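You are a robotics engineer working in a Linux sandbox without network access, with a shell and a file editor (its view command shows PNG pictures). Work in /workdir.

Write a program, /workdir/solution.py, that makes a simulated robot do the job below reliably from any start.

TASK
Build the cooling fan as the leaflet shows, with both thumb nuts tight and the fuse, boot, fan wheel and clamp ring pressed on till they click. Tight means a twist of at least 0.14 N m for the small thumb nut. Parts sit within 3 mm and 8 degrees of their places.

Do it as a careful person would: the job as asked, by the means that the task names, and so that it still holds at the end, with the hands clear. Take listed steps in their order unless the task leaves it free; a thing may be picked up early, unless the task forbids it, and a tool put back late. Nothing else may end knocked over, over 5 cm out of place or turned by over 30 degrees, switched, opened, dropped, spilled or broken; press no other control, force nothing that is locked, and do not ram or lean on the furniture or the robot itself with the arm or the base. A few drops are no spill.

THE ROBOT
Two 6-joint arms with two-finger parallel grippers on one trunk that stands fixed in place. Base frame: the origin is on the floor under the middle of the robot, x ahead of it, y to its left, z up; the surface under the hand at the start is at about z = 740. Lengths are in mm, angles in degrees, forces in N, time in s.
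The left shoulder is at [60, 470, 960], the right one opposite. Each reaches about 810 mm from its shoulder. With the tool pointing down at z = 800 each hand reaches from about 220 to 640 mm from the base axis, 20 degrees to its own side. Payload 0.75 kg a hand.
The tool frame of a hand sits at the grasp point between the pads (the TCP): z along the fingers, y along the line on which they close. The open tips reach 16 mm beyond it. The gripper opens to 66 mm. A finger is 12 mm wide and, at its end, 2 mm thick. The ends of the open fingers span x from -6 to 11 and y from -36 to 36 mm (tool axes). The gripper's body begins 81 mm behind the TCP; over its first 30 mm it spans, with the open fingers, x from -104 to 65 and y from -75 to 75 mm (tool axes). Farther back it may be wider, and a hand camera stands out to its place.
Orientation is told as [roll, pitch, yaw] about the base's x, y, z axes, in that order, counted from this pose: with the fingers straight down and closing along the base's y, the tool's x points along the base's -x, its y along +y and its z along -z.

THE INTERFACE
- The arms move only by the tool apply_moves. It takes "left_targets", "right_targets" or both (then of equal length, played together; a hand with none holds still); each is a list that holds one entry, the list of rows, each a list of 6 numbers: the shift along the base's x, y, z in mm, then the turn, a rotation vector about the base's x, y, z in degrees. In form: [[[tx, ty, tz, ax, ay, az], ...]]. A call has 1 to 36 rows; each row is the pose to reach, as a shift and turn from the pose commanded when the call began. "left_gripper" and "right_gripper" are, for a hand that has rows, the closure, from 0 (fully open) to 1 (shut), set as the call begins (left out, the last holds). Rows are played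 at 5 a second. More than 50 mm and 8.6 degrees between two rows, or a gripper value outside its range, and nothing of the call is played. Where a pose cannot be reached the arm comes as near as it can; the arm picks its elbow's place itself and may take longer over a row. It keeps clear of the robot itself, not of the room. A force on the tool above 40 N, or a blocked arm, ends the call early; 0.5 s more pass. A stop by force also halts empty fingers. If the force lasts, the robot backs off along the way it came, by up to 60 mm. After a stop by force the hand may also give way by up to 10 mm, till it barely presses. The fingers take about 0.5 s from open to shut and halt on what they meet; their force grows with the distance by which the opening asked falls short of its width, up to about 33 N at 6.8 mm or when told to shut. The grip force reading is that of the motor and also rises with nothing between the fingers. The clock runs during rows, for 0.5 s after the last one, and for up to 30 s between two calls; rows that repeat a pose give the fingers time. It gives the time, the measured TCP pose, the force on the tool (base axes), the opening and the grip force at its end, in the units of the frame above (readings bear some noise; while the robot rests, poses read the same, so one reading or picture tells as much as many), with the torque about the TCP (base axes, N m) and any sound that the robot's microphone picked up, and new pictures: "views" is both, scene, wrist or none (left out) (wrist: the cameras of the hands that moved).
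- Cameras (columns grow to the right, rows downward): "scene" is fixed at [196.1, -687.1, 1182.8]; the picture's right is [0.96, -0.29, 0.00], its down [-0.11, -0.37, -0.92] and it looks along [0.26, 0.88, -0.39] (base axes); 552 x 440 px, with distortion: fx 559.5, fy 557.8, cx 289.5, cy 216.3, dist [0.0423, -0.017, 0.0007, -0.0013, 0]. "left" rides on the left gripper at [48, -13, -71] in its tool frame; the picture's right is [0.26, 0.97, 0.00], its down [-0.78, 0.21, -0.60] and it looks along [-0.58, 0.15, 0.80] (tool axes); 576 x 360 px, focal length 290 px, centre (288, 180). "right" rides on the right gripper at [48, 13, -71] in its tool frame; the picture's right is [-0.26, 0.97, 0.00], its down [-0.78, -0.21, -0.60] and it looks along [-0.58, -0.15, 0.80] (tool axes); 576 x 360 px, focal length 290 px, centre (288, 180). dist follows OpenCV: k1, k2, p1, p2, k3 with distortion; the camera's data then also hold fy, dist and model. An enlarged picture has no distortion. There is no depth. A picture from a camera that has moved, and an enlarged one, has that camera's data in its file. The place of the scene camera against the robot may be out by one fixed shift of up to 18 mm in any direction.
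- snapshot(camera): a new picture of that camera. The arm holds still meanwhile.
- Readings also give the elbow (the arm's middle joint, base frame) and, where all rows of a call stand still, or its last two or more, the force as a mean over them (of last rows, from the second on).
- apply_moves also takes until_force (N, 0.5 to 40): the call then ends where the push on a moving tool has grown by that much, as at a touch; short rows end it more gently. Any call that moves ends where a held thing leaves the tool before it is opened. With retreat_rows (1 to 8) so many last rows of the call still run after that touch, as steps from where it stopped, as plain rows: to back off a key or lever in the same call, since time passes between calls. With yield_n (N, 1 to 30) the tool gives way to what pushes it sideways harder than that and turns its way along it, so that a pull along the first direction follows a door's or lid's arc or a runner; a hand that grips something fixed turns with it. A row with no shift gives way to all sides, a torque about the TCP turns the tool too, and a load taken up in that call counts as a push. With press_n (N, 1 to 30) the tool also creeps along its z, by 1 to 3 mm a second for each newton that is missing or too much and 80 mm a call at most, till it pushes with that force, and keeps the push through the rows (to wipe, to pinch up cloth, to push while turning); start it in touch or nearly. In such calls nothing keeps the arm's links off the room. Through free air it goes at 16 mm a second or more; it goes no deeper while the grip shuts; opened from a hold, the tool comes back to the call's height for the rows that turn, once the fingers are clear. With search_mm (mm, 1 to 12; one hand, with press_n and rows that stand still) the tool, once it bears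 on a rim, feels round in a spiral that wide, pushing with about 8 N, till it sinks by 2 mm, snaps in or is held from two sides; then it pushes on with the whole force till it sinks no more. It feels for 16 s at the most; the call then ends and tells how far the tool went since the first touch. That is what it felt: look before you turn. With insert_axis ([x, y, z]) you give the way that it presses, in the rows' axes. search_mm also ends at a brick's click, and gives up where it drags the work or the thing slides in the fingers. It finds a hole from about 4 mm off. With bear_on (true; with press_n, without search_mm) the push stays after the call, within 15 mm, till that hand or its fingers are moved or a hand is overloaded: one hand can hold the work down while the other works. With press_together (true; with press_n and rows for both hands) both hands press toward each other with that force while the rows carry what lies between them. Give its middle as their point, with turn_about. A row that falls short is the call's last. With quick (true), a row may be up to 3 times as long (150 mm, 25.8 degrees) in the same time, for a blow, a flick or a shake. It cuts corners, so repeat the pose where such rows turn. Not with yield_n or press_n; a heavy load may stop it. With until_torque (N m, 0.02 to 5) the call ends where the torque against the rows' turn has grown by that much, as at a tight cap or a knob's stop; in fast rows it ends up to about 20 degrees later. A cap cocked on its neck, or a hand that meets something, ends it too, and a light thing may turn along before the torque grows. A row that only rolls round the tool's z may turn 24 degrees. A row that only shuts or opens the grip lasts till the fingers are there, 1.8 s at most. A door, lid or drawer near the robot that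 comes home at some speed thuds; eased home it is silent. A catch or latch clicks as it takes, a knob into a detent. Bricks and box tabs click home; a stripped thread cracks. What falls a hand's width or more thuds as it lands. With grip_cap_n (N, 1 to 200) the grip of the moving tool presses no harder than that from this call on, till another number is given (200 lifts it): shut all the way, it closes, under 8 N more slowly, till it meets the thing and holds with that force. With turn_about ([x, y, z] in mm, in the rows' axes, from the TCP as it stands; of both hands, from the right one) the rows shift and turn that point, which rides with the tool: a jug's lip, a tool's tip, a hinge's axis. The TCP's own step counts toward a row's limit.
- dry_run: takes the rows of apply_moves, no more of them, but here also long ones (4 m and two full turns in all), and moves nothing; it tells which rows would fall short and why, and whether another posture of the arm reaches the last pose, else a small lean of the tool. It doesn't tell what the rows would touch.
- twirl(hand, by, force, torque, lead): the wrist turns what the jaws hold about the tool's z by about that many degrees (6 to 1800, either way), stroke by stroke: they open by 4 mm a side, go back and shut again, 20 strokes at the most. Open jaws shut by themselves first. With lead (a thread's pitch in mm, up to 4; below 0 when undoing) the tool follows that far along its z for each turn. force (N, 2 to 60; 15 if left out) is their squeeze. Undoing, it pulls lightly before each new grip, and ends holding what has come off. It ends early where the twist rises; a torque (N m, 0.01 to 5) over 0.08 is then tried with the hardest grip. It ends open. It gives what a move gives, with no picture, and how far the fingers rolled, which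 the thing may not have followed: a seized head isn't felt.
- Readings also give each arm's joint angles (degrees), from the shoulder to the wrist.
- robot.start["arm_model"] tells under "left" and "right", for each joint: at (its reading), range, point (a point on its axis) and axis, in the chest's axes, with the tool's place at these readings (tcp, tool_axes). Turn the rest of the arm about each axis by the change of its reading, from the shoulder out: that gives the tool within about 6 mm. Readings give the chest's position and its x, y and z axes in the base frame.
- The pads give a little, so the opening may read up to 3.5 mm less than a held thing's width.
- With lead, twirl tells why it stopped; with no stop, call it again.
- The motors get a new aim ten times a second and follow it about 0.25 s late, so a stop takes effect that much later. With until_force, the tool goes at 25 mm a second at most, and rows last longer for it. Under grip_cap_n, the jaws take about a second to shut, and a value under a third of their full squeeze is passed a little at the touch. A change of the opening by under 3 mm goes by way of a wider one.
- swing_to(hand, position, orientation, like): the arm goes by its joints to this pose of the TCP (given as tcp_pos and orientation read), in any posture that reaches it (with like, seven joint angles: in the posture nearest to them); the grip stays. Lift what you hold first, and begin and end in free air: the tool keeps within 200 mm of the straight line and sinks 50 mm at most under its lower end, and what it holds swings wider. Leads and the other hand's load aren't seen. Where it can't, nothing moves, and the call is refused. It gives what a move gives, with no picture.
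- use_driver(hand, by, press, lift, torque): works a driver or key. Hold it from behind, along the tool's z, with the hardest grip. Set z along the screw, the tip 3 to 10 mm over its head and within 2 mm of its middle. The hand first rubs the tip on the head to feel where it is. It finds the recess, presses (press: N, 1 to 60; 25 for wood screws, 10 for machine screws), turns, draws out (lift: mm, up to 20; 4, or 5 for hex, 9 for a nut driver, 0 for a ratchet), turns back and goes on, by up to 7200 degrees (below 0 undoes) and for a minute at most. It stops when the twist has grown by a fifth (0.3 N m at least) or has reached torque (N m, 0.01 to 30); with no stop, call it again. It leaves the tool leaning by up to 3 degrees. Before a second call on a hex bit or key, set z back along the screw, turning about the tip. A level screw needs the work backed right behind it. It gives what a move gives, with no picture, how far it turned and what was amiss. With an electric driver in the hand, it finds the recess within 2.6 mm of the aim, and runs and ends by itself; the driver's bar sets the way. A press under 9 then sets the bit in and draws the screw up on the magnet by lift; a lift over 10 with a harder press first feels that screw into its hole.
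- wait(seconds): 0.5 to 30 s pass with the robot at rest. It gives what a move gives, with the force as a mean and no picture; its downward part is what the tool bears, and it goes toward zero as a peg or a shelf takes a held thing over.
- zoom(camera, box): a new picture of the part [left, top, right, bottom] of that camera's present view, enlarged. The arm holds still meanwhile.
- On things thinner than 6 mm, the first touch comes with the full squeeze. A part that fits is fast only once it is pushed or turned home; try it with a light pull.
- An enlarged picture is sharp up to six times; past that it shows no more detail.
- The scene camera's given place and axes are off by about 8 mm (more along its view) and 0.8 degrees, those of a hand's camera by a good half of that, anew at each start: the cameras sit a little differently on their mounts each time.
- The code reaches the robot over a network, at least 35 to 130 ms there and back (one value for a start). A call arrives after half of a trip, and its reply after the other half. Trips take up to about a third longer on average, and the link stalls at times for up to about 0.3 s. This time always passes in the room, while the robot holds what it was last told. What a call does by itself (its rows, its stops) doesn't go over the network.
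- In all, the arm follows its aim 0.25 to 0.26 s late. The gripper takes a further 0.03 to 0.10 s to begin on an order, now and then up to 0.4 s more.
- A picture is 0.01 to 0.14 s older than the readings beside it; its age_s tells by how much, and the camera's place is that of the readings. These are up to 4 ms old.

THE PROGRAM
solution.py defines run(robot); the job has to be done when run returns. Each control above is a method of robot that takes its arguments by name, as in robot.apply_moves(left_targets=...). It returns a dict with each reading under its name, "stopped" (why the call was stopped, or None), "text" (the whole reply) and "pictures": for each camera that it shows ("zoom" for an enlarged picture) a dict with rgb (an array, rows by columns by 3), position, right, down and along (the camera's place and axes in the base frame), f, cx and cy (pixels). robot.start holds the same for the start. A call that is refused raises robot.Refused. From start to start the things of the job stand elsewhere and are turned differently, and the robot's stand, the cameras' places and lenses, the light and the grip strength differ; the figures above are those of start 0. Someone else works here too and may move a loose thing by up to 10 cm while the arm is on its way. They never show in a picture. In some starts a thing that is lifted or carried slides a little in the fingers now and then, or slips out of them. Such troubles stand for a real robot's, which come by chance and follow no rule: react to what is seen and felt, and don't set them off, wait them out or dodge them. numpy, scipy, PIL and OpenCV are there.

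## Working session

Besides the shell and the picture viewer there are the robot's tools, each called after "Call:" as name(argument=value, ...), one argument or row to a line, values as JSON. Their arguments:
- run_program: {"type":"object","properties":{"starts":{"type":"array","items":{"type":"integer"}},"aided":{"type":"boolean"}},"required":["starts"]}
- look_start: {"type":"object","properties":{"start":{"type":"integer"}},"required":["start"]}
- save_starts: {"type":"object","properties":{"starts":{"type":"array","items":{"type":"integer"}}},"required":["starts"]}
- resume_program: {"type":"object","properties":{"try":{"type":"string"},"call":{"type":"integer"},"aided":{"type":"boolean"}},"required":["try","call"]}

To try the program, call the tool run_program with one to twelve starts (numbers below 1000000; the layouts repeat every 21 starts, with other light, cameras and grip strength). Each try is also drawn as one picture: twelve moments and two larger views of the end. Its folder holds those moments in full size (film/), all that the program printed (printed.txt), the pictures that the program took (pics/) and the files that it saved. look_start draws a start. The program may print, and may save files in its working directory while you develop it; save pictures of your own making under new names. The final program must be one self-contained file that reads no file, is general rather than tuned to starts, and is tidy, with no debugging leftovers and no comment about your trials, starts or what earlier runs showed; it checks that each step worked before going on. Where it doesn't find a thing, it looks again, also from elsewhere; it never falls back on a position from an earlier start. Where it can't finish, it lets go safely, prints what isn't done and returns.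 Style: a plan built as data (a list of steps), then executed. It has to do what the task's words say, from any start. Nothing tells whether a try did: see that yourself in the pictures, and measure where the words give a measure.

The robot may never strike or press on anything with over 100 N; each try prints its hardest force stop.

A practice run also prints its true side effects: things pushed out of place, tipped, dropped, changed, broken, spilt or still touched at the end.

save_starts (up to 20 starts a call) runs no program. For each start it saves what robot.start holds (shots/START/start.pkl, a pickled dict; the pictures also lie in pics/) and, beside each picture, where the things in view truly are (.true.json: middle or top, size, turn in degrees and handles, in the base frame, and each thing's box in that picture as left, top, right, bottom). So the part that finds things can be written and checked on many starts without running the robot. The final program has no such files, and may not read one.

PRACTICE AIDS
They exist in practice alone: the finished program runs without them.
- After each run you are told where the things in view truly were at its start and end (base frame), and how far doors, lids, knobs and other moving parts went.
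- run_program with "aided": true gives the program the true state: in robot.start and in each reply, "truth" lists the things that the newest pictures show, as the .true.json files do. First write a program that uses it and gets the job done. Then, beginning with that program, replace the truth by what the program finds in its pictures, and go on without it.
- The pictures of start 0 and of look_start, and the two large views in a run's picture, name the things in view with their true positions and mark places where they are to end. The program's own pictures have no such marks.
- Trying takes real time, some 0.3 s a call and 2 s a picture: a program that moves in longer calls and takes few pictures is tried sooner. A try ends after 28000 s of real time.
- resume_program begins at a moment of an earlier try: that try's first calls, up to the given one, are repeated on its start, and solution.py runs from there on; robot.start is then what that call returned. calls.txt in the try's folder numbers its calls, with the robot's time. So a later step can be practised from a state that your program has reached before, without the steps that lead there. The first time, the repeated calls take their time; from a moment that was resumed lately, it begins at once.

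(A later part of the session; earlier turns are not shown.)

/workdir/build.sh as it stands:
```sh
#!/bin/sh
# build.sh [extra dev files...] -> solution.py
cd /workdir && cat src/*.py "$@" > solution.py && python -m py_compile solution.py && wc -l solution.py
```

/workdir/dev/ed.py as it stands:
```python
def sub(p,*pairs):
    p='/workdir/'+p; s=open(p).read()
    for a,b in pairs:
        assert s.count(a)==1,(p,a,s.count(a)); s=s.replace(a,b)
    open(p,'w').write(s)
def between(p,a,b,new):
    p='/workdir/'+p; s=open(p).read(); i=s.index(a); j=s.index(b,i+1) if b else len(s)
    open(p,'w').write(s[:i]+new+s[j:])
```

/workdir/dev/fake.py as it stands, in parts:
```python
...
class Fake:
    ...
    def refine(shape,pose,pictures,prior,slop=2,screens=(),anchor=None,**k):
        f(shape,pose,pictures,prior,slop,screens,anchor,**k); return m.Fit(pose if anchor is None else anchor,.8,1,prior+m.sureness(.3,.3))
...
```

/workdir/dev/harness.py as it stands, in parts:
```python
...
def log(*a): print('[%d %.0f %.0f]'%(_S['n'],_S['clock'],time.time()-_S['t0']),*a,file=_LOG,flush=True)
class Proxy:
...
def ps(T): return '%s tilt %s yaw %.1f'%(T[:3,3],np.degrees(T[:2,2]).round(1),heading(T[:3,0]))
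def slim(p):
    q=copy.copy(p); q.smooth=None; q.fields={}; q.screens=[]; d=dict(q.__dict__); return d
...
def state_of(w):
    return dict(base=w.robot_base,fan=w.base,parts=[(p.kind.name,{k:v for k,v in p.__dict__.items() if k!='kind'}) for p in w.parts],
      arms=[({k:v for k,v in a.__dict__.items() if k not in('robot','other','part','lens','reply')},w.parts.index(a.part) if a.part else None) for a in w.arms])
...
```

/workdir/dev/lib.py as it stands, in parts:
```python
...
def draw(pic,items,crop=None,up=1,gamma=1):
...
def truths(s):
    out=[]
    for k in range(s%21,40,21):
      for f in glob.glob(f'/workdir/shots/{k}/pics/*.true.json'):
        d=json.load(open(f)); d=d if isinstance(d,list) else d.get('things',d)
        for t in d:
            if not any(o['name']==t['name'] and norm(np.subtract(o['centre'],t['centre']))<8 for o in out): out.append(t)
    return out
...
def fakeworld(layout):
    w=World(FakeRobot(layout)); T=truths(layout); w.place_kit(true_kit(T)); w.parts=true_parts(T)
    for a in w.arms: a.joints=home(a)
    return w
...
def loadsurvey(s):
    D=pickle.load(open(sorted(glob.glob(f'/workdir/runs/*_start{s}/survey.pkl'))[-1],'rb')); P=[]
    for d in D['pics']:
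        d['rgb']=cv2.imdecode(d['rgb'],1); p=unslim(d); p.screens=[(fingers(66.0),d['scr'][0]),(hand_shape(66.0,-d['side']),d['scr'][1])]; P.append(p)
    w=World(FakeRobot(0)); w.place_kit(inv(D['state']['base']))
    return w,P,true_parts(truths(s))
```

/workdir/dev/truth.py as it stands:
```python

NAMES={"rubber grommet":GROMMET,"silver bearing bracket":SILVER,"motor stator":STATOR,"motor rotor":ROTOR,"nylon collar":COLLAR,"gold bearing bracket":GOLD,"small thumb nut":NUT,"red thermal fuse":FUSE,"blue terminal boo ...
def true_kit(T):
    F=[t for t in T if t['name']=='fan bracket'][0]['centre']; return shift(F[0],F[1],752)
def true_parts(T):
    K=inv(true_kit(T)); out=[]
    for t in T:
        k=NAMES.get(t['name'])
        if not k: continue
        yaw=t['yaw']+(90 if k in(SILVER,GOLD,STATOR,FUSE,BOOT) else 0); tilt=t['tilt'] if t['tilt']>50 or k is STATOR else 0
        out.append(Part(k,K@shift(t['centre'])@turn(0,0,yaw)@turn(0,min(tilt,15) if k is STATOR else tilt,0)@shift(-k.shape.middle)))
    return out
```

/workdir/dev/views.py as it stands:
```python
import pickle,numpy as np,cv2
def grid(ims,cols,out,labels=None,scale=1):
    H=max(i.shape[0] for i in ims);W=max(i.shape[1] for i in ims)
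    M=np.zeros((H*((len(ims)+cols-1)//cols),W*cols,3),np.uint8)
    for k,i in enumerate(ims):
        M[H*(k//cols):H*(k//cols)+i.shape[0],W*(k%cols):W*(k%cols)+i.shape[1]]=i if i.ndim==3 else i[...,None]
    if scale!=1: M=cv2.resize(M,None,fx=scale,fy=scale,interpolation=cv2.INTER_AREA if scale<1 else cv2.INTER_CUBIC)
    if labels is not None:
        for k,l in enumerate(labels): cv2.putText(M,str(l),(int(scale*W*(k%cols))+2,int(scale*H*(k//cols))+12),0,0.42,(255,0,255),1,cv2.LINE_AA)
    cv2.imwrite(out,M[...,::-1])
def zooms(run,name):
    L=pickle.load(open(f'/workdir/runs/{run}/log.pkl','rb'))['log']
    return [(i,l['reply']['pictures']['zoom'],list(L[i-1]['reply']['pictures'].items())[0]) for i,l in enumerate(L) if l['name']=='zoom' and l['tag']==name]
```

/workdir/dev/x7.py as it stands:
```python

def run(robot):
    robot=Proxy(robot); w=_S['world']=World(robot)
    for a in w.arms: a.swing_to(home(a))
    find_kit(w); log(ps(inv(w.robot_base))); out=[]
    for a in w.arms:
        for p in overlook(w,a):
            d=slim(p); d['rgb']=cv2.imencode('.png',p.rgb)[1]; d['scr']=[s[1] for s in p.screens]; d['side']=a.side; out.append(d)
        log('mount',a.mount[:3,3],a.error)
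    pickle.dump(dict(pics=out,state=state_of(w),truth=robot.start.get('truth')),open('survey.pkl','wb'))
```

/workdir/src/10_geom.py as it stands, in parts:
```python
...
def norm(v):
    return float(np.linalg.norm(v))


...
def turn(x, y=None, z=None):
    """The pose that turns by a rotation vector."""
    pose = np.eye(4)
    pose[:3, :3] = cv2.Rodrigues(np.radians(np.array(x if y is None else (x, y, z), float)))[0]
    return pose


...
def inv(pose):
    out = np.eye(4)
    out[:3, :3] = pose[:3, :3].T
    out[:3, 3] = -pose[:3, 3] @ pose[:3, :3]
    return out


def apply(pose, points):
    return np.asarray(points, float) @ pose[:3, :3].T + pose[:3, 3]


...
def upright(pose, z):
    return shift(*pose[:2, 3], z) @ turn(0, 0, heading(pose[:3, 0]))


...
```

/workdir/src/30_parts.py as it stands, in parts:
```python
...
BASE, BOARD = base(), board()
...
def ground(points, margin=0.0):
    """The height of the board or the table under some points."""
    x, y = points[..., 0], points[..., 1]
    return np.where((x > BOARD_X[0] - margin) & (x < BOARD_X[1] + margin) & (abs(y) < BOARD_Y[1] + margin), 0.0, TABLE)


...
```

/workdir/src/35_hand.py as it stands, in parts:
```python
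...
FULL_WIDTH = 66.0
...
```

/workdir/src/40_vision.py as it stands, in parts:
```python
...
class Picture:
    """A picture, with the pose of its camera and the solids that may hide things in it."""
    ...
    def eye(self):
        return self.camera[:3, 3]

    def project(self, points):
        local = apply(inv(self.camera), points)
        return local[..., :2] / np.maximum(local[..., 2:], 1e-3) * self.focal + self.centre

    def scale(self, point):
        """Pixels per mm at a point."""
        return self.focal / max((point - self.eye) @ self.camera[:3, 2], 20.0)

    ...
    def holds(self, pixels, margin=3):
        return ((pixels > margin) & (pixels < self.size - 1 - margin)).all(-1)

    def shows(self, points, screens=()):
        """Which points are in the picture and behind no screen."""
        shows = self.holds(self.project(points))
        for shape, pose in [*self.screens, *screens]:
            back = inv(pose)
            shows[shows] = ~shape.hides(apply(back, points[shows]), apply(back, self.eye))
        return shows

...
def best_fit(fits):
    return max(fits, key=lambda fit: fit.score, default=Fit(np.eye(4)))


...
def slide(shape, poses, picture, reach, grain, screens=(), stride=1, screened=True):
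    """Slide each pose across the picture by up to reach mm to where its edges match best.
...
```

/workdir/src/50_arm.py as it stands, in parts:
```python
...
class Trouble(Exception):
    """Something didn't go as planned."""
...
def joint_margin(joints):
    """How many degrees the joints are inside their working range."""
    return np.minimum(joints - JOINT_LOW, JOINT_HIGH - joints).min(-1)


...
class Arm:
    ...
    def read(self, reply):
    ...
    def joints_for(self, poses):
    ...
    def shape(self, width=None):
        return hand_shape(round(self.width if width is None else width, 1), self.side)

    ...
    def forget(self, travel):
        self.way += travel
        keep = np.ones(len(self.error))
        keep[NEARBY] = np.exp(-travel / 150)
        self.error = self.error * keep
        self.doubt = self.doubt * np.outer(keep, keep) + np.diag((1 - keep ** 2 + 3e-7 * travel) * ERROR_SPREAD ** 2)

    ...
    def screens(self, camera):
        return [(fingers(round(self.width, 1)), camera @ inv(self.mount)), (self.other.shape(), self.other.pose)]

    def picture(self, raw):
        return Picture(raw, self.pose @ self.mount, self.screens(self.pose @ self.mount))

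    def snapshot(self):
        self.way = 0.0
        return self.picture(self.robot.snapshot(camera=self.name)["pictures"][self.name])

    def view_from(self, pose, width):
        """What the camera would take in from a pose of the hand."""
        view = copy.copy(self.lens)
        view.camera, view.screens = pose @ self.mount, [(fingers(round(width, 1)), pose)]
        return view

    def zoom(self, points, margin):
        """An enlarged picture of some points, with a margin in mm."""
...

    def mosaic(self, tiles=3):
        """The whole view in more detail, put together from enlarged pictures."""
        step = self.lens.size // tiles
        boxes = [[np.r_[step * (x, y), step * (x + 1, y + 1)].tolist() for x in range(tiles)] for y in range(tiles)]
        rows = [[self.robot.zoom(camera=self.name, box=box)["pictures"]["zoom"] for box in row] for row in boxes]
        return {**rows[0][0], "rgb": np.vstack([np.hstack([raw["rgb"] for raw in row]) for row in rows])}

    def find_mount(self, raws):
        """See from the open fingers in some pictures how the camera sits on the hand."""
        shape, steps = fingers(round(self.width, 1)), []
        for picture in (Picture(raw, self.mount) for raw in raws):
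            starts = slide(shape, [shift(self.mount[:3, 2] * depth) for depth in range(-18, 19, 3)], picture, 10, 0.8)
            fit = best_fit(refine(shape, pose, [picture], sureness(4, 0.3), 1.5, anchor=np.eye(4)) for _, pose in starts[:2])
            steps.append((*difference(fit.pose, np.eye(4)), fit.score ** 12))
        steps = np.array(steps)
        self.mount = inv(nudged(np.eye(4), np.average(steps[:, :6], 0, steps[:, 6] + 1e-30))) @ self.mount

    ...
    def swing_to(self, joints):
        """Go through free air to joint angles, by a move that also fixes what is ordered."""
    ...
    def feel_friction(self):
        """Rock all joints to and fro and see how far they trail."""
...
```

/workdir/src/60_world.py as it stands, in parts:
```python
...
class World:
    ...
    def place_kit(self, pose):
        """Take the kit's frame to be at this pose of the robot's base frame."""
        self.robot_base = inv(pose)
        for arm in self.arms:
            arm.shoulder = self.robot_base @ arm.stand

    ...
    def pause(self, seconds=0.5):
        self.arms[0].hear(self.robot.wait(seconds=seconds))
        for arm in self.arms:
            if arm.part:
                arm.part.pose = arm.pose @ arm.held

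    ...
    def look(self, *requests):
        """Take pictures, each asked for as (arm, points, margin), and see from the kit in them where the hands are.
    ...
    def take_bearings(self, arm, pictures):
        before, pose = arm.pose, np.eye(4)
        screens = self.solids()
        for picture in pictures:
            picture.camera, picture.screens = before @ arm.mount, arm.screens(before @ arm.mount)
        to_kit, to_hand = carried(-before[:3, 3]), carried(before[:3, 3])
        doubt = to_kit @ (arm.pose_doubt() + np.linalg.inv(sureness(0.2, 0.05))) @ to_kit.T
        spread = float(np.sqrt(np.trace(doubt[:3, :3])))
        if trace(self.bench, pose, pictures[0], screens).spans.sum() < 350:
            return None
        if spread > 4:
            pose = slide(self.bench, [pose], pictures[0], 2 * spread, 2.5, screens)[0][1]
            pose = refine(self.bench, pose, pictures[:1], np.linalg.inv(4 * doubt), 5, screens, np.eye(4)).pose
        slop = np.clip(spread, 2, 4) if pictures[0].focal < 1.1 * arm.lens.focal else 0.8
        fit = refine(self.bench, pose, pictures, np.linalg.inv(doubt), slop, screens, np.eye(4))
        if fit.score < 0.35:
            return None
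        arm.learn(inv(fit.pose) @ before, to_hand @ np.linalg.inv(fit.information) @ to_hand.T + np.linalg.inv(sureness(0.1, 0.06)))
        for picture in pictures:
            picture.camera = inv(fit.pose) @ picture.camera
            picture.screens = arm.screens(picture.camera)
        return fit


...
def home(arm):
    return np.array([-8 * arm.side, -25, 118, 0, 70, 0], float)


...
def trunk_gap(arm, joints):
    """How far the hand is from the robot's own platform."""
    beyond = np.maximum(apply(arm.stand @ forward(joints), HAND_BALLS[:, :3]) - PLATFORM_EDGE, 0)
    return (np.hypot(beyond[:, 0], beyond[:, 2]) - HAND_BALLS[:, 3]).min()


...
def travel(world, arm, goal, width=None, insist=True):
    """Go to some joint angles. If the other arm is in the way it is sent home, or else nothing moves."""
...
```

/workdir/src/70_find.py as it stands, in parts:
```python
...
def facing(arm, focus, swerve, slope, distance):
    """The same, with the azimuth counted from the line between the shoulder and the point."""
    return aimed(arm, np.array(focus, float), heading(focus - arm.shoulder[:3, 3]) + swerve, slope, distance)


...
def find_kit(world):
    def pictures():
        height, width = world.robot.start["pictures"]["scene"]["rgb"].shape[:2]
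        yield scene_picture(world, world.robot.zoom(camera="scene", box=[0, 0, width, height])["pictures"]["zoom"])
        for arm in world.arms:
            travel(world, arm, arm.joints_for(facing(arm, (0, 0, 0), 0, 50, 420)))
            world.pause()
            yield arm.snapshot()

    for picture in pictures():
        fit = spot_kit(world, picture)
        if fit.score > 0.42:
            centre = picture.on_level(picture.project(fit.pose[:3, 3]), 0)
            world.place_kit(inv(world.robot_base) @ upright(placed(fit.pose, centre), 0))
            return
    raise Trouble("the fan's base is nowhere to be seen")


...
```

View /tmp/a.png

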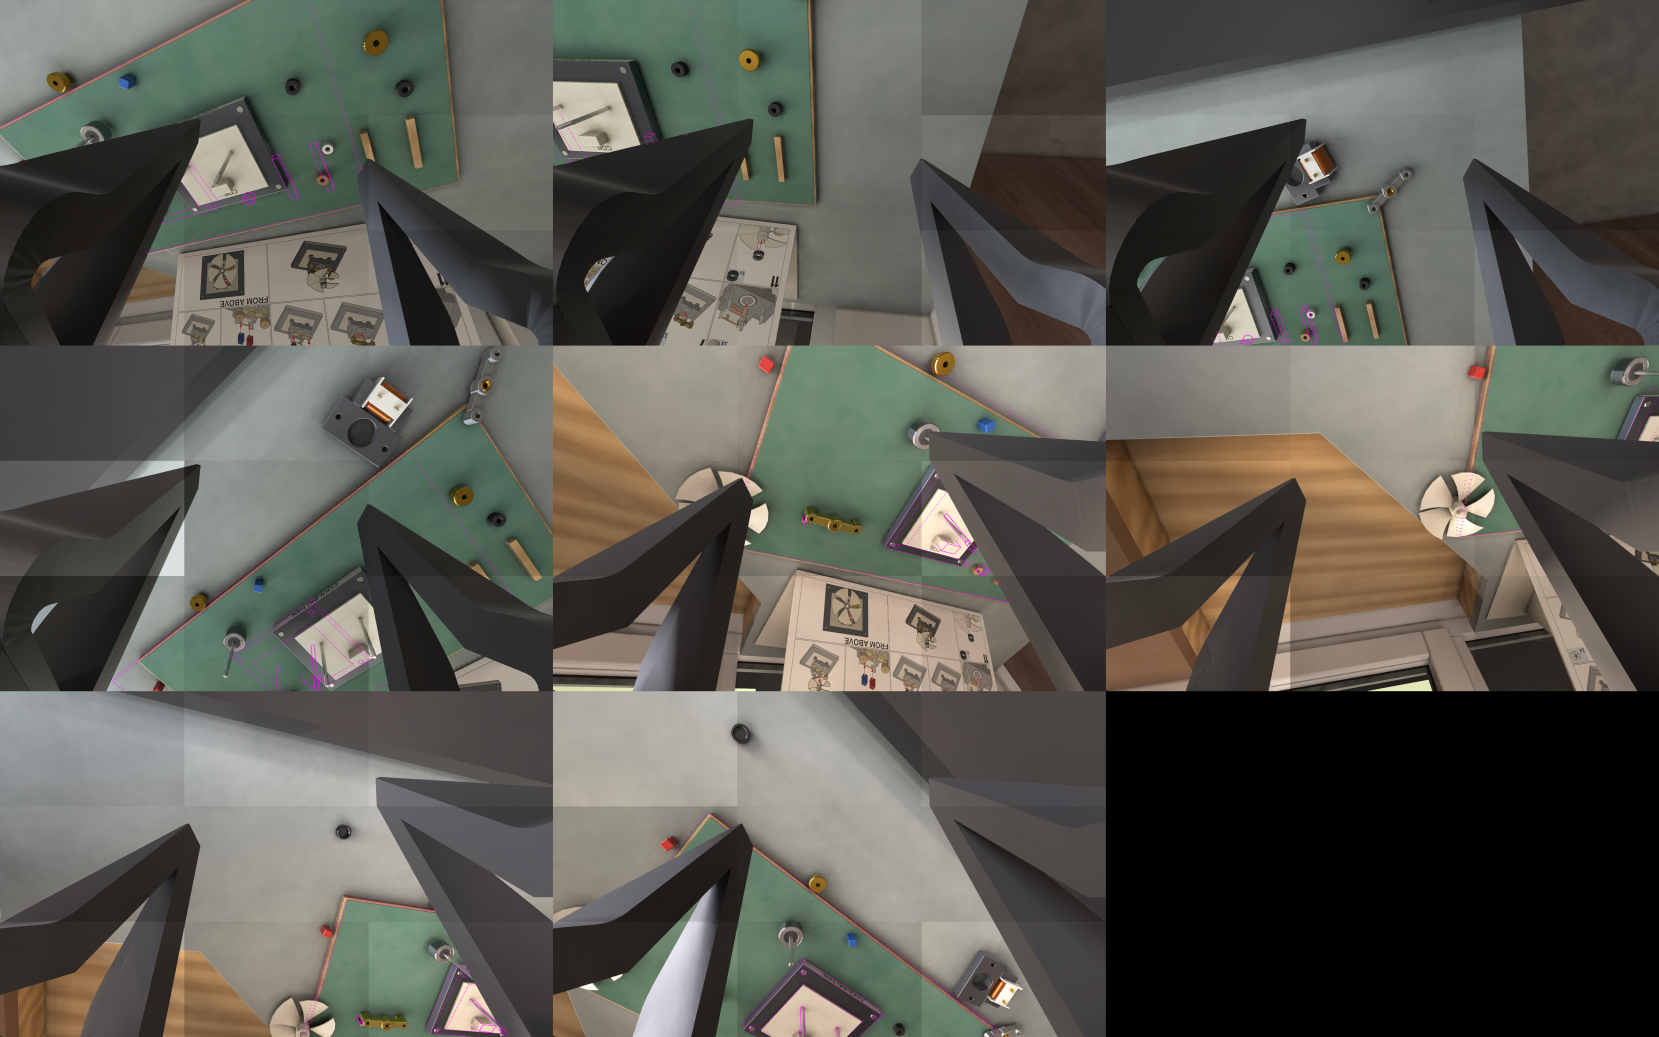

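```bash
cd /workdir; python - <<'EOF'
exec(open('dev/ed.py').read())
between('src/50_arm.py','    def mosaic(','    def find_mount(','''    def mosaic(self, wide):
        """A wide picture in three times the detail, put together from enlarged ones that are brought to its exposure."""
        step, tiles = wide.size // 3, []
        for top, left in itertools.product(range(0, wide.size[1], step[1]), range(0, wide.size[0], step[0])):
            right, bottom = (step + (left, top)).tolist()
            tile = self.robot.zoom(camera=self.name, box=[left, top, right, bottom])["pictures"]["zoom"]["rgb"]
            small = cv2.resize(tile, step, interpolation=cv2.INTER_AREA)
            gain = np.median((wide.rgb[top:bottom, left:right] + 1.0) / (small + 1.0), axis=(0, 1))
            tiles.append(np.clip(tile * gain, 0, 255).astype(np.uint8))
        cx, cy = 3 * (wide.centre + 0.5)
        rgb = np.vstack([np.hstack(tiles[first:first + 3]) for first in (0, 3, 6)])
        return Picture({"rgb": rgb, "f": 3 * wide.focal, "cx": cx, "cy": cy}, wide.camera, wide.screens)

''')
print(open('dev/ed.py').read())
between('src/60_world.py','        if spread > 4:','        slop = np.clip(spread','''        if spread > 4:
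            guesses = [turn(0, 0, yaw) for yaw in ((-4, -2, 0, 2, 4) if spread > 20 else (0,))]
            starts = [start for shape in (self.bench, BASE)
                      for _, start in slide(shape, guesses, pictures[0], 3 * spread, 2.5, screens)[:2]]
            pose = best_fit(refine(self.bench, start, pictures[:1], np.linalg.inv(4 * doubt), 5, screens, pose)
                            for start in [pose, *starts]).pose
''')
s=open('src/70_find.py').read(); s=s[:s.index('            centre = picture.on_level')]
s+='''            world.place_kit(inv(world.robot_base) @ upright(fit.pose, 0))
            return
    raise Trouble("the fan's base is nowhere to be seen")


def calibrate(world, arm):
    """Learn how the camera sits on the hand, where the hand truly is and how its joints drag."""
    stations = []
    for swerve, slope, distance in ((-15, 44, 370), (20, 38, 330), (0, 30, 280)):
        travel(world, arm, arm.joints_for(facing(arm, (0, 0, 80), swerve * arm.side, slope, distance)), FULL_WIDTH)
        world.pause()
        stations.append((arm.joints, world.robot.snapshot(camera=arm.name)["pictures"][arm.name]))
    arm.find_mount([world.robot.start["pictures"][arm.name], *[raw for _, raw in stations]])
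    fits = []
    for arm.joints, raw in stations:
        arm.forget(150)
        fits.append(world.take_bearings(arm, [arm.picture(raw)]))
    if not any(fits):
        raise Trouble(f"the {arm.name} hand doesn't see the fan's base")
    arm.feel_friction()


# ---------------------------------------------------------------------------
# Finding the loose parts
# ---------------------------------------------------------------------------

# Where the left hand looks to see its half of the bench: x and y in the robot's frame, slope, distance.
OUTLOOKS = (660, 110, 52, 400), (660, 330, 56, 390), (420, 340, 70, 380), (430, 70, 66, 370)


def overlook(world, arm, tool):
    travel(world, arm, arm.joints_for(tool), FULL_WIDTH)
    world.pause()
    return arm.mosaic(world.look((arm, None, 0))[0])


def survey(world):
    return [overlook(world, arm, facing(arm, apply(world.robot_base, (x, y * arm.side, 740)), 0, slope, distance))
            for arm in world.arms[::-1] for x, y, slope, distance in OUTLOOKS]
'''
open('src/70_find.py','w').write(s)
open('dev/x7.py','w').write('''
def run(robot):
    robot=Proxy(robot); w=_S['world']=World(robot)
    for a in w.arms: a.swing_to(home(a))
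    find_kit(w); log(ps(inv(w.robot_base))); out=[]
    for a in w.arms: calibrate(w,a)
    for k,p in enumerate(survey(w)):
        d=slim(p); d['rgb']=cv2.imencode('.png',p.rgb)[1]; d['scr']=[s[1] for s in p.screens]; d['side']=-1 if k<4 else 1; out.append(d)
    for a in w.arms: log('mount',a.mount[:3,3],a.error)
    pickle.dump(dict(pics=out,state=state_of(w),truth=robot.start.get('truth')),open('survey.pkl','wb'))
''')
EOF
grep -n "def find_mount\|slop = np.clip" src/*.py; ./build.sh dev/truth.py dev/harness.py dev/x7.py; cd dev; python - <<'EOF'
from lib import *
w=fakeworld(7); V=[]
for a in w.arms:
    for x,y,sl,d in OUTLOOKS:
        T=facing(a,apply(w.robot_base,(x,y*a.side,740)),0,sl,d); V.append(a.view_from(T,66)); print(joint_margin(a.joints_for(T)).round(),end=' ')
P=apply(w.robot_base,[t['centre'] for s in range(21) for t in truths(s) if t['name'] in NAMES])
c=sum(v.shows(P)&(np.array([v.scale(p) for p in P])>.55) for v in V); print(np.bincount(c),apply(inv(w.robot_base),P[c<2]))
EOF
```

```text
def sub(p,*pairs):
    p='/workdir/'+p; s=open(p).read()
    for a,b in pairs:
        assert s.count(a)==1,(p,a,s.count(a)); s=s.replace(a,b)
    open(p,'w').write(s)
def between(p,a,b,new):
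    p='/workdir/'+p; s=open(p).read(); i=s.index(a); j=s.index(b,i+1) if b else len(s)
    open(p,'w').write(s[:i]+new+s[j:])

src/50_arm.py:185:    def find_mount(self, raws):
src/60_world.py:125:        slop = np.clip(spread, 2, 4) if pictures[0].focal < 1.1 * arm.lens.focal else 0.8
1903 solution.py
33.0 34.0 25.0 22.0 33.0 34.0 25.0 22.0 [ 1 32 55 81 66 34  4] [[ 341.  375.  745.]
 [ 273.  372.  745.]
 [ 326. -149.  749.]
 [ 300.   -5.  744.]
 [ 297.  394.  746.]
 [ 625.  504.  755.]
 [ 360.  357.  754.]
 [ 310.  250.  758.]
 [ 275. -245.  744.]
 [ 395.  370.  761.]
 [ 313.  190.  750.]
 [ 306.  119.  749.]
 [ 327.  123.  781.]
 [ 308.   72.  744.]
 [ 337. -208.  749.]
 [ 351. -124.  748.]
 [ 295.  -35.  745.]
 [ 331.  268.  752.]
 [ 329.  -99.  745.]
 [ 339.  230.  762.]
 [ 373.  172.  757.]
 [ 334.   86.  753.]
 [ 358.  167.  744.]
 [ 317.  223.  745.]
 [ 331.  172.  781.]
 [ 356. -204.  745.]
 [ 344.  308.  746.]
 [ 345. -112.  744.]
 [ 340.  302.  781.]
 [ 319.  167.  749.]
 [ 320.  -43.  748.]
 [ 319.  272.  744.]
 [ 362. -185.  749.]]
```

```bash
cd /workdir/dev; python - <<'EOF'
from lib import *
w=fakeworld(7)
G=np.array([(x,y,750) for x in range(230,760,15) for y in range(-540,541,15) if np.hypot(x-60,abs(y)-470)<760],float); P=apply(w.robot_base,G)
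wt=np.where((G[:,0]<700)&(abs(G[:,1])<430)&(G[:,0]>260),1,.3)
C=[];K=[]
for x in range(300,701,40):
  for y in range(0,481,60):
    for sl in (50,60,70):
      c=0; ok=True
      for a in w.arms:
        T=facing(a,apply(w.robot_base,(x,y*a.side,740)),0,sl,380); v=a.view_from(T,66); ok&=joint_margin(a.joints_for(T))>12
        px=v.project(P); c=c+(v.shows(P)&v.holds(px,12)&(v.focal/((P-v.eye)@v.camera[:3,2])>.55)).astype(int)
      if ok: C.append(c);K.append((x,y,sl))
C=np.array(C); rng=np.random.default_rng(0); loss=lambda c:np.array([8,2,.3]+[0]*12)[c]@wt
for n in(4,5):
  best=(1e9,)
  for t in range(20):
    I=list(rng.integers(len(C),size=n))
    for it in range(4*n): I.pop(0); I.append(int(np.argmin(loss(C[I].sum(0)+C))))
    best=min(best,(loss(C[I].sum(0)),I))
  print(best[0],[K[i] for i in best[1]],np.bincount(C[best[1]].sum(0)[wt==1]))
EOF
```

```text
282.4600000000001 [(380, 360, 60), (300, 180, 60), (460, 420, 60), (500, 240, 70)] [  0   2 407 912 319]
108.23999999999994 [(300, 240, 70), (460, 420, 60), (420, 420, 60), (460, 300, 60), (500, 180, 70)] [  0   0  93 658 585 294  10]
```

```bash
cd /workdir; python - <<'EOF'
exec(open('dev/ed.py').read())
sub('src/70_find.py',('''frame, slope, distance.
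OUTLOOKS = (660, 110, 52, 400), (660, 330, 56, 390), (420, 340, 70, 380), (430, 70, 66, 370)''','''frame, and the slope.
OUTLOOKS = (500, 240, 70), (300, 180, 60), (380, 360, 60), (460, 420, 60)'''),('0, slope, distance))\n            for arm in world.arms[::-1] for x, y, slope, distance in OUTLOOKS]','0, slope, 380))\n            for arm in world.arms[::-1] for x, y, slope in OUTLOOKS]'),
('''    arm.feel_friction()
''','''    arm.feel_friction()
    travel(world, arm, home(arm))
'''))
EOF
./build.sh dev/truth.py dev/harness.py dev/x7.py
```

```text
1904 solution.py
```

Call:
run_program(
  starts=[4,9],
  aided=true,
)

```text
start 4: the program ran to its end; ended at 83 s after 137 calls; force stops 0; side effects: none; picture: runs/031_start4/film.png
truly, at the start (base frame, mm): rubber grommet middle [456.0, 188.0, 757.0], turned -16.0 degrees; rubber grommet middle [499.0, 295.0, 757.0], turned 57.0 degrees; silver bearing bracket middle [360.0, 357.0, 754.0], turned -55.0 degrees; motor stator middle [310.0, 250.0, 758.0], turned 16.0 degrees; motor rotor middle [420.0, -58.0, 793.0], turned 113.0 degrees; nylon collar middle [540.0, 201.0, 756.0], turned -108.0 degrees; gold bearing bracket middle [560.0, -103.0, 762.0], turned -90.0 degrees; small thumb nut middle [443.0, 276.0, 761.0], turned 16.0 degrees; small thumb nut middle [352.0, -70.0, 749.0], turned 61.0 degrees; red thermal fuse middle [422.0, -234.0, 748.0], turned 76.0 degrees; blue terminal boot middle [383.0, 17.0, 760.0], turned 134.0 degrees; fan wheel middle [587.0, -236.0, 761.0], turned 13.0 degrees; clamp ring middle [275.0, -245.0, 744.0], turned -126.0 degrees; fan bracket middle [512.0, 60.0, 794.0], turned -90.0 degrees; fan job board middle [505.0, 60.0, 752.0], turned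 -90.0 degrees
truly, at the end (base frame, mm): rubber grommet middle [456.0, 188.0, 757.0], turned -16.0 degrees; rubber grommet middle [499.0, 295.0, 757.0], turned 57.0 degrees; silver bearing bracket middle [360.0, 357.0, 754.0], turned -55.0 degrees; motor stator middle [310.0, 250.0, 758.0], turned 16.0 degrees; motor rotor middle [420.0, -58.0, 793.0], turned 113.0 degrees; nylon collar middle [540.0, 201.0, 756.0], turned -108.0 degrees; gold bearing bracket middle [560.0, -103.0, 762.0], turned -90.0 degrees; small thumb nut middle [443.0, 276.0, 761.0], turned 16.0 degrees; small thumb nut middle [352.0, -70.0, 749.0], turned 61.0 degrees; red thermal fuse middle [422.0, -234.0, 748.0], turned 76.0 degrees; blue terminal boot middle [383.0, 17.0, 760.0], turned 134.0 degrees; fan wheel middle [587.0, -236.0, 761.0], turned 13.0 degrees; clamp ring middle [275.0, -245.0, 744.0], turned -126.0 degrees

start 9: the program ran to its end; ended at 88 s after 137 calls; force stops 0; side effects: none; picture: runs/031_start9/film.png
truly, at the start (base frame, mm): rubber grommet middle [482.0, 81.0, 757.0], turned 100.0 degrees; rubber grommet middle [672.0, 180.0, 757.0], turned -156.0 degrees; silver bearing bracket middle [529.0, 294.0, 746.0], turned -104.0 degrees; motor stator middle [371.0, 245.0, 758.0], turned -18.0 degrees; motor rotor middle [390.0, 150.0, 781.0], turned -38.0 degrees; nylon collar middle [555.0, 134.0, 756.0], turned -74.0 degrees; gold bearing bracket middle [394.0, -330.0, 749.0], turned -107.0 degrees; small thumb nut middle [458.0, -378.0, 749.0], turned -140.0 degrees; small thumb nut middle [515.0, -328.0, 751.0], turned 56.0 degrees; red thermal fuse middle [447.0, -328.0, 748.0], turned 2.0 degrees; blue terminal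 boot middle [416.0, -252.0, 760.0], turned 104.0 degrees; fan wheel middle [629.0, -311.0, 772.0], turned -115.0 degrees; clamp ring middle [449.0, 90.0, 756.0], turned 80.0 degrees; fan bracket middle [562.0, -40.0, 794.0], turned -90.0 degrees; fan job board middle [555.0, -40.0, 752.0], turned -90.0 degrees
truly, at the end (base frame, mm): rubber grommet middle [482.0, 81.0, 757.0], turned 100.0 degrees; rubber grommet middle [672.0, 180.0, 757.0], turned -156.0 degrees; silver bearing bracket middle [529.0, 294.0, 746.0], turned -104.0 degrees; motor stator middle [371.0, 245.0, 758.0], turned -18.0 degrees; motor rotor middle [390.0, 150.0, 781.0], turned -38.0 degrees; nylon collar middle [555.0, 134.0, 756.0], turned -74.0 degrees; gold bearing bracket middle [394.0, -330.0, 749.0], turned -107.0 degrees; small thumb nut middle [458.0, -378.0, 749.0], turned -140.0 degrees; small thumb nut middle [515.0, -328.0, 751.0], turned 56.0 degrees; red thermal fuse middle [447.0, -328.0, 748.0], turned 2.0 degrees; blue terminal boot middle [416.0, -252.0, 760.0], turned 104.0 degrees; fan wheel middle [629.0, -311.0, 772.0], turned -115.0 degrees; clamp ring middle [449.0, 90.0, 756.0], turned 80.0 degrees
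```

```bash
cd /workdir; grep -hv travel runs/031_start*/log.txt | cut -c1-130; cd dev; python - <<'EOF'
from lib import *
w,P,T=loadsurvey(4)
grid([draw(p,[(w.bench,np.eye(4))]) for p in P],3,'/tmp/a.png',scale=.32)
EOF
```

```text
[3 3 3] [522.01  57.38 752.  ] tilt [0. 0.] yaw -0.0
[12 14 10]   bearings left 0.73 [ 4.2   1.23 -1.96 -0.06 -0.57  2.41]
[12 14 10]   bearings left 0.68 [ 4.45  1.01 -0.04  0.34  0.53  0.46]
[12 14 10]   bearings left 0.68 [ 0.52 -1.36 -0.66 -0.07  0.41 -0.12]
[27 33 21]   bearings right 0.67 [ 3.52 -6.42  6.57  2.99  1.66 -1.03]
[27 33 21]   bearings right 0.63 [ 3.3   0.47 -4.63 -0.56  0.1  -0.22]
[27 33 21]   bearings right 0.71 [ 1.1  -0.16  0.82 -0.    0.01 -0.15]
[37 47 29]   bearings right 0.68 [-0.34  0.39 -0.36  0.01 -0.75 -0.2 ]
[50 52 35]   bearings right 0.62 [ 4.08 -2.83  0.68  0.15  0.3   0.06]
[63 57 41]   bearings right 0.40 [ 2.7   1.08  1.51 -0.42  0.12  0.61]
[76 62 46]   bearings right 0.44 [ 0.12 -0.06  0.84  0.25 -0.4   0.02]
[89 67 52]   bearings left 0.79 [-0.35 -0.57  0.57  0.14 -0.53  0.07]
[102 72 58]   bearings left 0.66 [ 2.94  2.73  0.57  0.18  0.18 -0.08]
[115 78 63]   bearings left 0.67 [ 1.28  0.65  1.25 -0.22  0.02 -0.01]
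[128 82 68]   bearings left 0.66 [ 0.07  0.01  0.37 -0.13 -0.1   0.01]
[137 82 72] mount [ 58.65 -17.91 -76.62] [ 0.07 -0.89 -0.4   0.14  0.75 -2.48  7.69 -0.3  -7.93 -0.63  0.05 -0.18  0.27 -0.21 -0.0
[137 82 72] mount [ 46.94   9.83 -73.66] [-1.12 -0.86 -0.05  3.79  0.65  0.05  9.24 -6.98 -4.35 -0.69  0.34  0.38  0.21  0.37 -0.3
[3 3 3] [553.8  -38.37 752.  ] tilt [0. 0.] yaw 0.1
[12 15 11]   bearings left 0.67 [-4.42  2.85  0.61  2.89 -0.22 -0.7 ]
[12 15 11]   bearings left 0.61 [-4.25 -0.32  0.01 -0.56 -0.29 -0.06]
[12 15 11]   bearings left 0.66 [-1.11  0.35 -0.17  0.1  -0.3  -0.02]
[27 34 22]   bearings right 0.70 [-10.28   1.45   6.45   3.12   0.09   0.96]
[27 34 22]   bearings right 0.67 [ 3.04  0.14  0.48  0.1   0.53 -0.21]
[27 34 22]   bearings right 0.70 [-1.47  0.26 -1.12 -0.15 -0.02 -0.07]
[37 48 29]   bearings right 0.71 [-0.33  0.97  0.47 -0.23  0.16  0.1 ]
[50 54 36]   bearings right 0.69 [0.   1.09 1.23 0.46 0.14 0.05]
[63 60 42]   bearings right 0.56 [-0.18 -0.93  0.11 -0.21  0.1   0.09]
[76 65 47]   bearings right 0.52 [-0.29 -0.48 -0.33 -0.16  0.14 -0.02]
[89 70 54]   bearings left 0.70 [ 0.07  1.64  1.06  0.01  0.35 -0.3 ]
[102 76 60]   bearings left 0.60 [-0.76  0.21 -0.28 -0.25  0.45 -0.05]
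[115 82 66]   bearings left 0.55 [-0.22 -1.94 -0.82  0.23  0.27 -0.2 ]
[128 86 71]   bearings left 0.64 [-0.35  0.37 -0.6   0.33  0.23 -0.19]
[137 86 75] mount [ 39.08 -14.37 -67.78] [-1.05  0.67 -0.29  2.63  0.95 -0.19 -4.12  1.82  6.56 -0.39  0.28 -0.03 -0.04  0.06  0.0
[137 86 75] mount [ 53.34  13.39 -75.97] [-0.69 -0.64 -0.32  2.98 -0.1  -1.66 -9.   -2.76 -2.76  0.19 -0.07 -0.01 -0.03 -0.09  0.2
```

View /tmp/a.png

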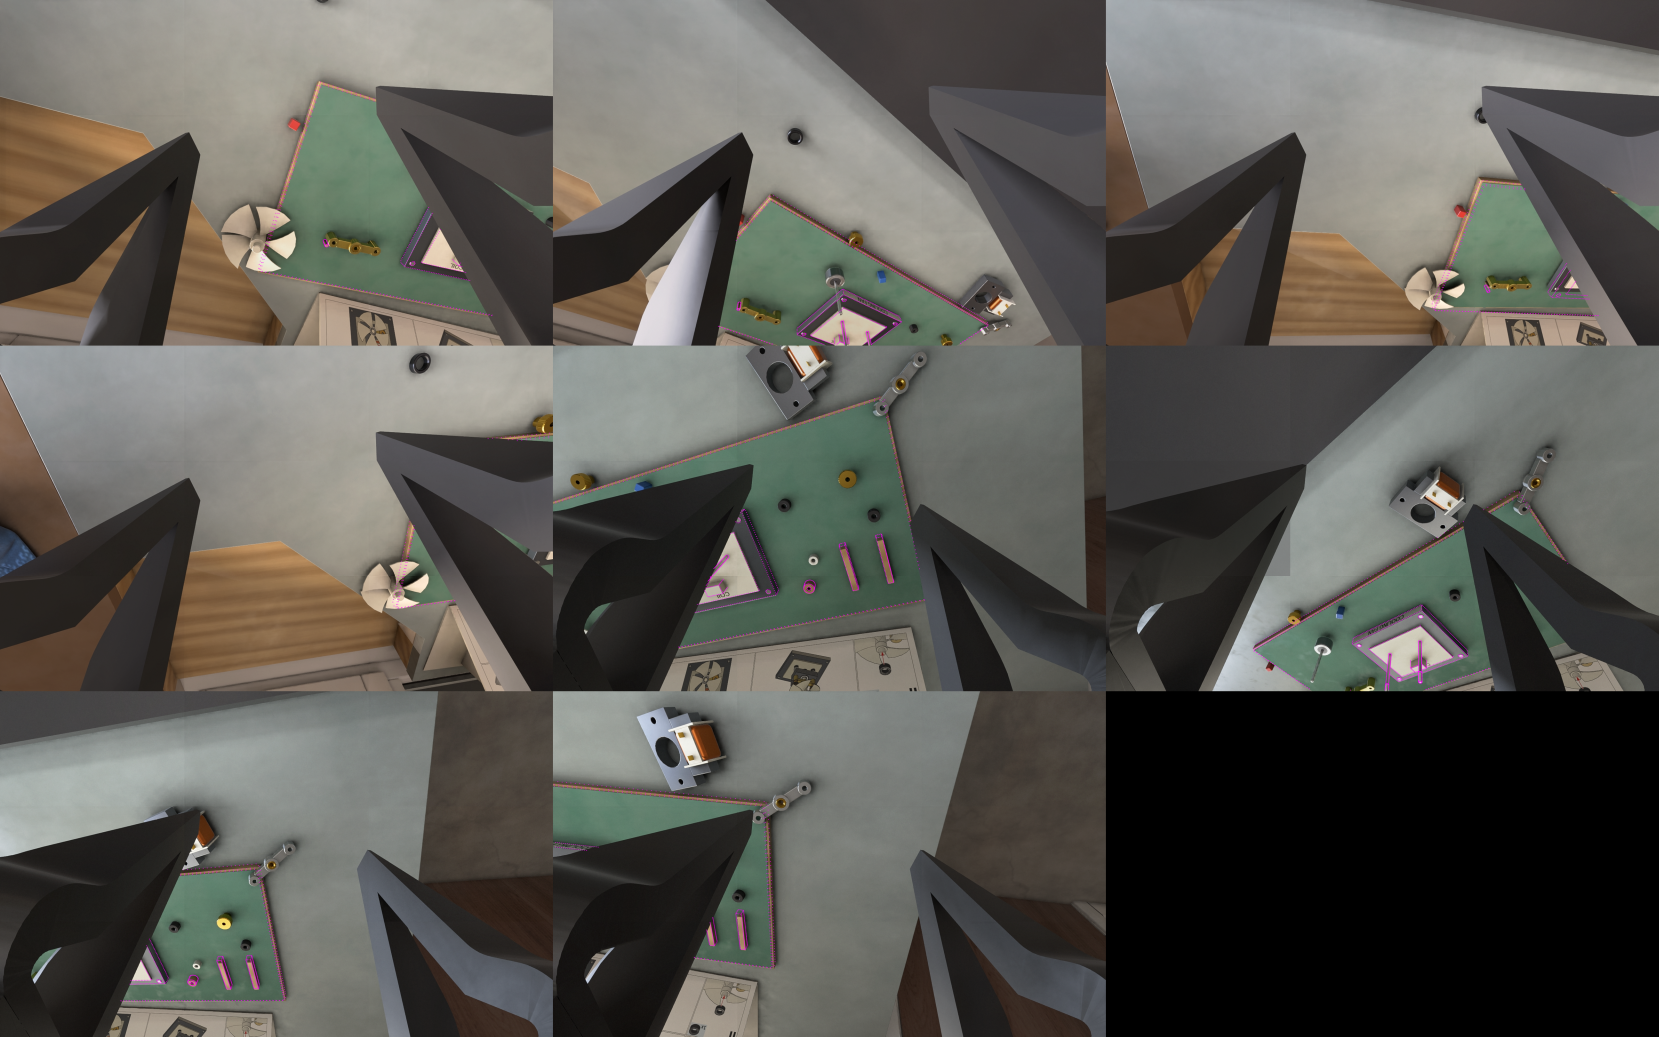

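```bash
cd /workdir; python - <<'EOF'
exec(open('dev/ed.py').read())
between('src/70_find.py','# Where the left hand looks',None,'''def bench_cells(world, step):
    """Points just over the ground, all over the stretch of bench where parts may lie, and which are in the open."""
    x, y = np.meshgrid(np.arange(-370, 160, step), np.arange(-470, 471, step), indexing="ij")
    cells = np.dstack([x, y, ground(np.dstack([x, y])) + 7])
    return cells, apply(inv(world.robot_base), cells)[..., 0] > 215


def outlooks(world, wanted, count, distance):
    """Arms and tool poses from which some points are seen best, each from as many sides as can be."""
    spacing = max(np.ptp(wanted, axis=0)) / 9 + 20
    foci = np.unique((wanted / spacing).round() * spacing * (1, 1, 0), axis=0)
    posts = [(arm, facing(arm, focus, swerve, slope, distance)) for arm in world.arms for focus in foci
             for swerve, slope in ((0, 72), (0, 56), (0, 40), (-40, 50), (40, 50))]
    posts = [(arm, tool) for arm, tool in posts if joint_margin(arm.joints_for(tool)) > 10
             and trunk_gap(arm, arm.joints_for(tool)) > 30]
    views = [arm.view_from(tool, FULL_WIDTH) for arm, tool in posts]
    sharpness = np.array([view.shows(wanted, [(BASE, world.base)]) * view.holds(view.project(wanted), 12)
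                          * np.minimum(1.1 * distance / np.linalg.norm(wanted - view.eye, axis=1), 1) ** 2 for view in views])
    need, chosen = np.ones(len(wanted)), []
    for _ in range(count):
        chosen.append(int(np.argmax(sharpness @ need)))
        need *= 1 - 0.7 * sharpness[chosen[-1]]
        sharpness *= [[0.6 if norm(view.eye - views[chosen[-1]].eye) < 90 else 1] for view in views]
    return sorted((posts[index] for index in chosen), key=lambda post: (post[0].side, post[0].side * post[1][1, 3]))


def overlook(world, wanted, count, distance):
    pictures = []
    for arm, tool in outlooks(world, wanted, count, distance):
        travel(world, arm, arm.joints_for(tool), FULL_WIDTH)
        world.pause()
        pictures.append(arm.mosaic(world.look((arm, None, 0))[0]))
    return pictures
''')
EOF
cd dev; python - <<'EOF'
from lib import *
M=np.array([p.middle for s in range(21) for p in true_parts(truths(s))]); print(M.min(0),M.max(0),np.percentile(M,[2,98],axis=0))
for n in (7,8):
  c=[];t=time.time()
  for s in range(21):
    w=fakeworld(s); cells,op=bench_cells(w,30); W=cells[op]; W=W[(abs(W[:,1])<420)&(W[:,0]>-330)]
    V=[a.view_from(T,66) for a,T in outlooks(w,W,n,380)]; P=np.array([p.middle for p in w.parts])
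    c+=list(sum(v.shows(P)&(np.linalg.norm(P-v.eye,axis=1)<560) for v in V))
  print(n,np.bincount(c),(time.time()-t)/21)
print([v.eye.round() for v in V])
EOF
```

```text
[-265. -338.   -8.] [142. 360.  41.] [[-238.12 -331.     -8.  ]
 [ 108.68  332.68   41.  ]]
7 [  0   4  68 104  78  18   1] 0.23891772542681014
8 [ 0  2 48 83 93 38  8  1] 0.2225353263673328
[array([-275., -244.,  315.]), array([-156., -350.,  291.]), array([-224., -359.,  361.]), array([-201., -447.,  291.]), array([-456.,  172.,  291.]), array([-129.,  354.,  291.]), array([-217.,  379.,  361.]), array([-167.,  458.,  291.])]
```

```bash
cd /workdir; python - <<'EOF'
exec(open('dev/ed.py').read())
sub('dev/x7.py',('''    for k,p in enumerate(survey(w)):''','''    cells,op=bench_cells(w,30); W=cells[op]; W=W[(abs(W[:,1])<390)&(W[:,0]>-300)]
    for k,p in enumerate(overlook(w,W,7,360)):'''),("d['side']=-1 if k<4 else 1","d['side']=1 if p.screens[1][0] is w.arms[1].shape() else -1"))
EOF
./build.sh dev/truth.py dev/harness.py dev/x7.py
```

```text
1925 solution.py
```

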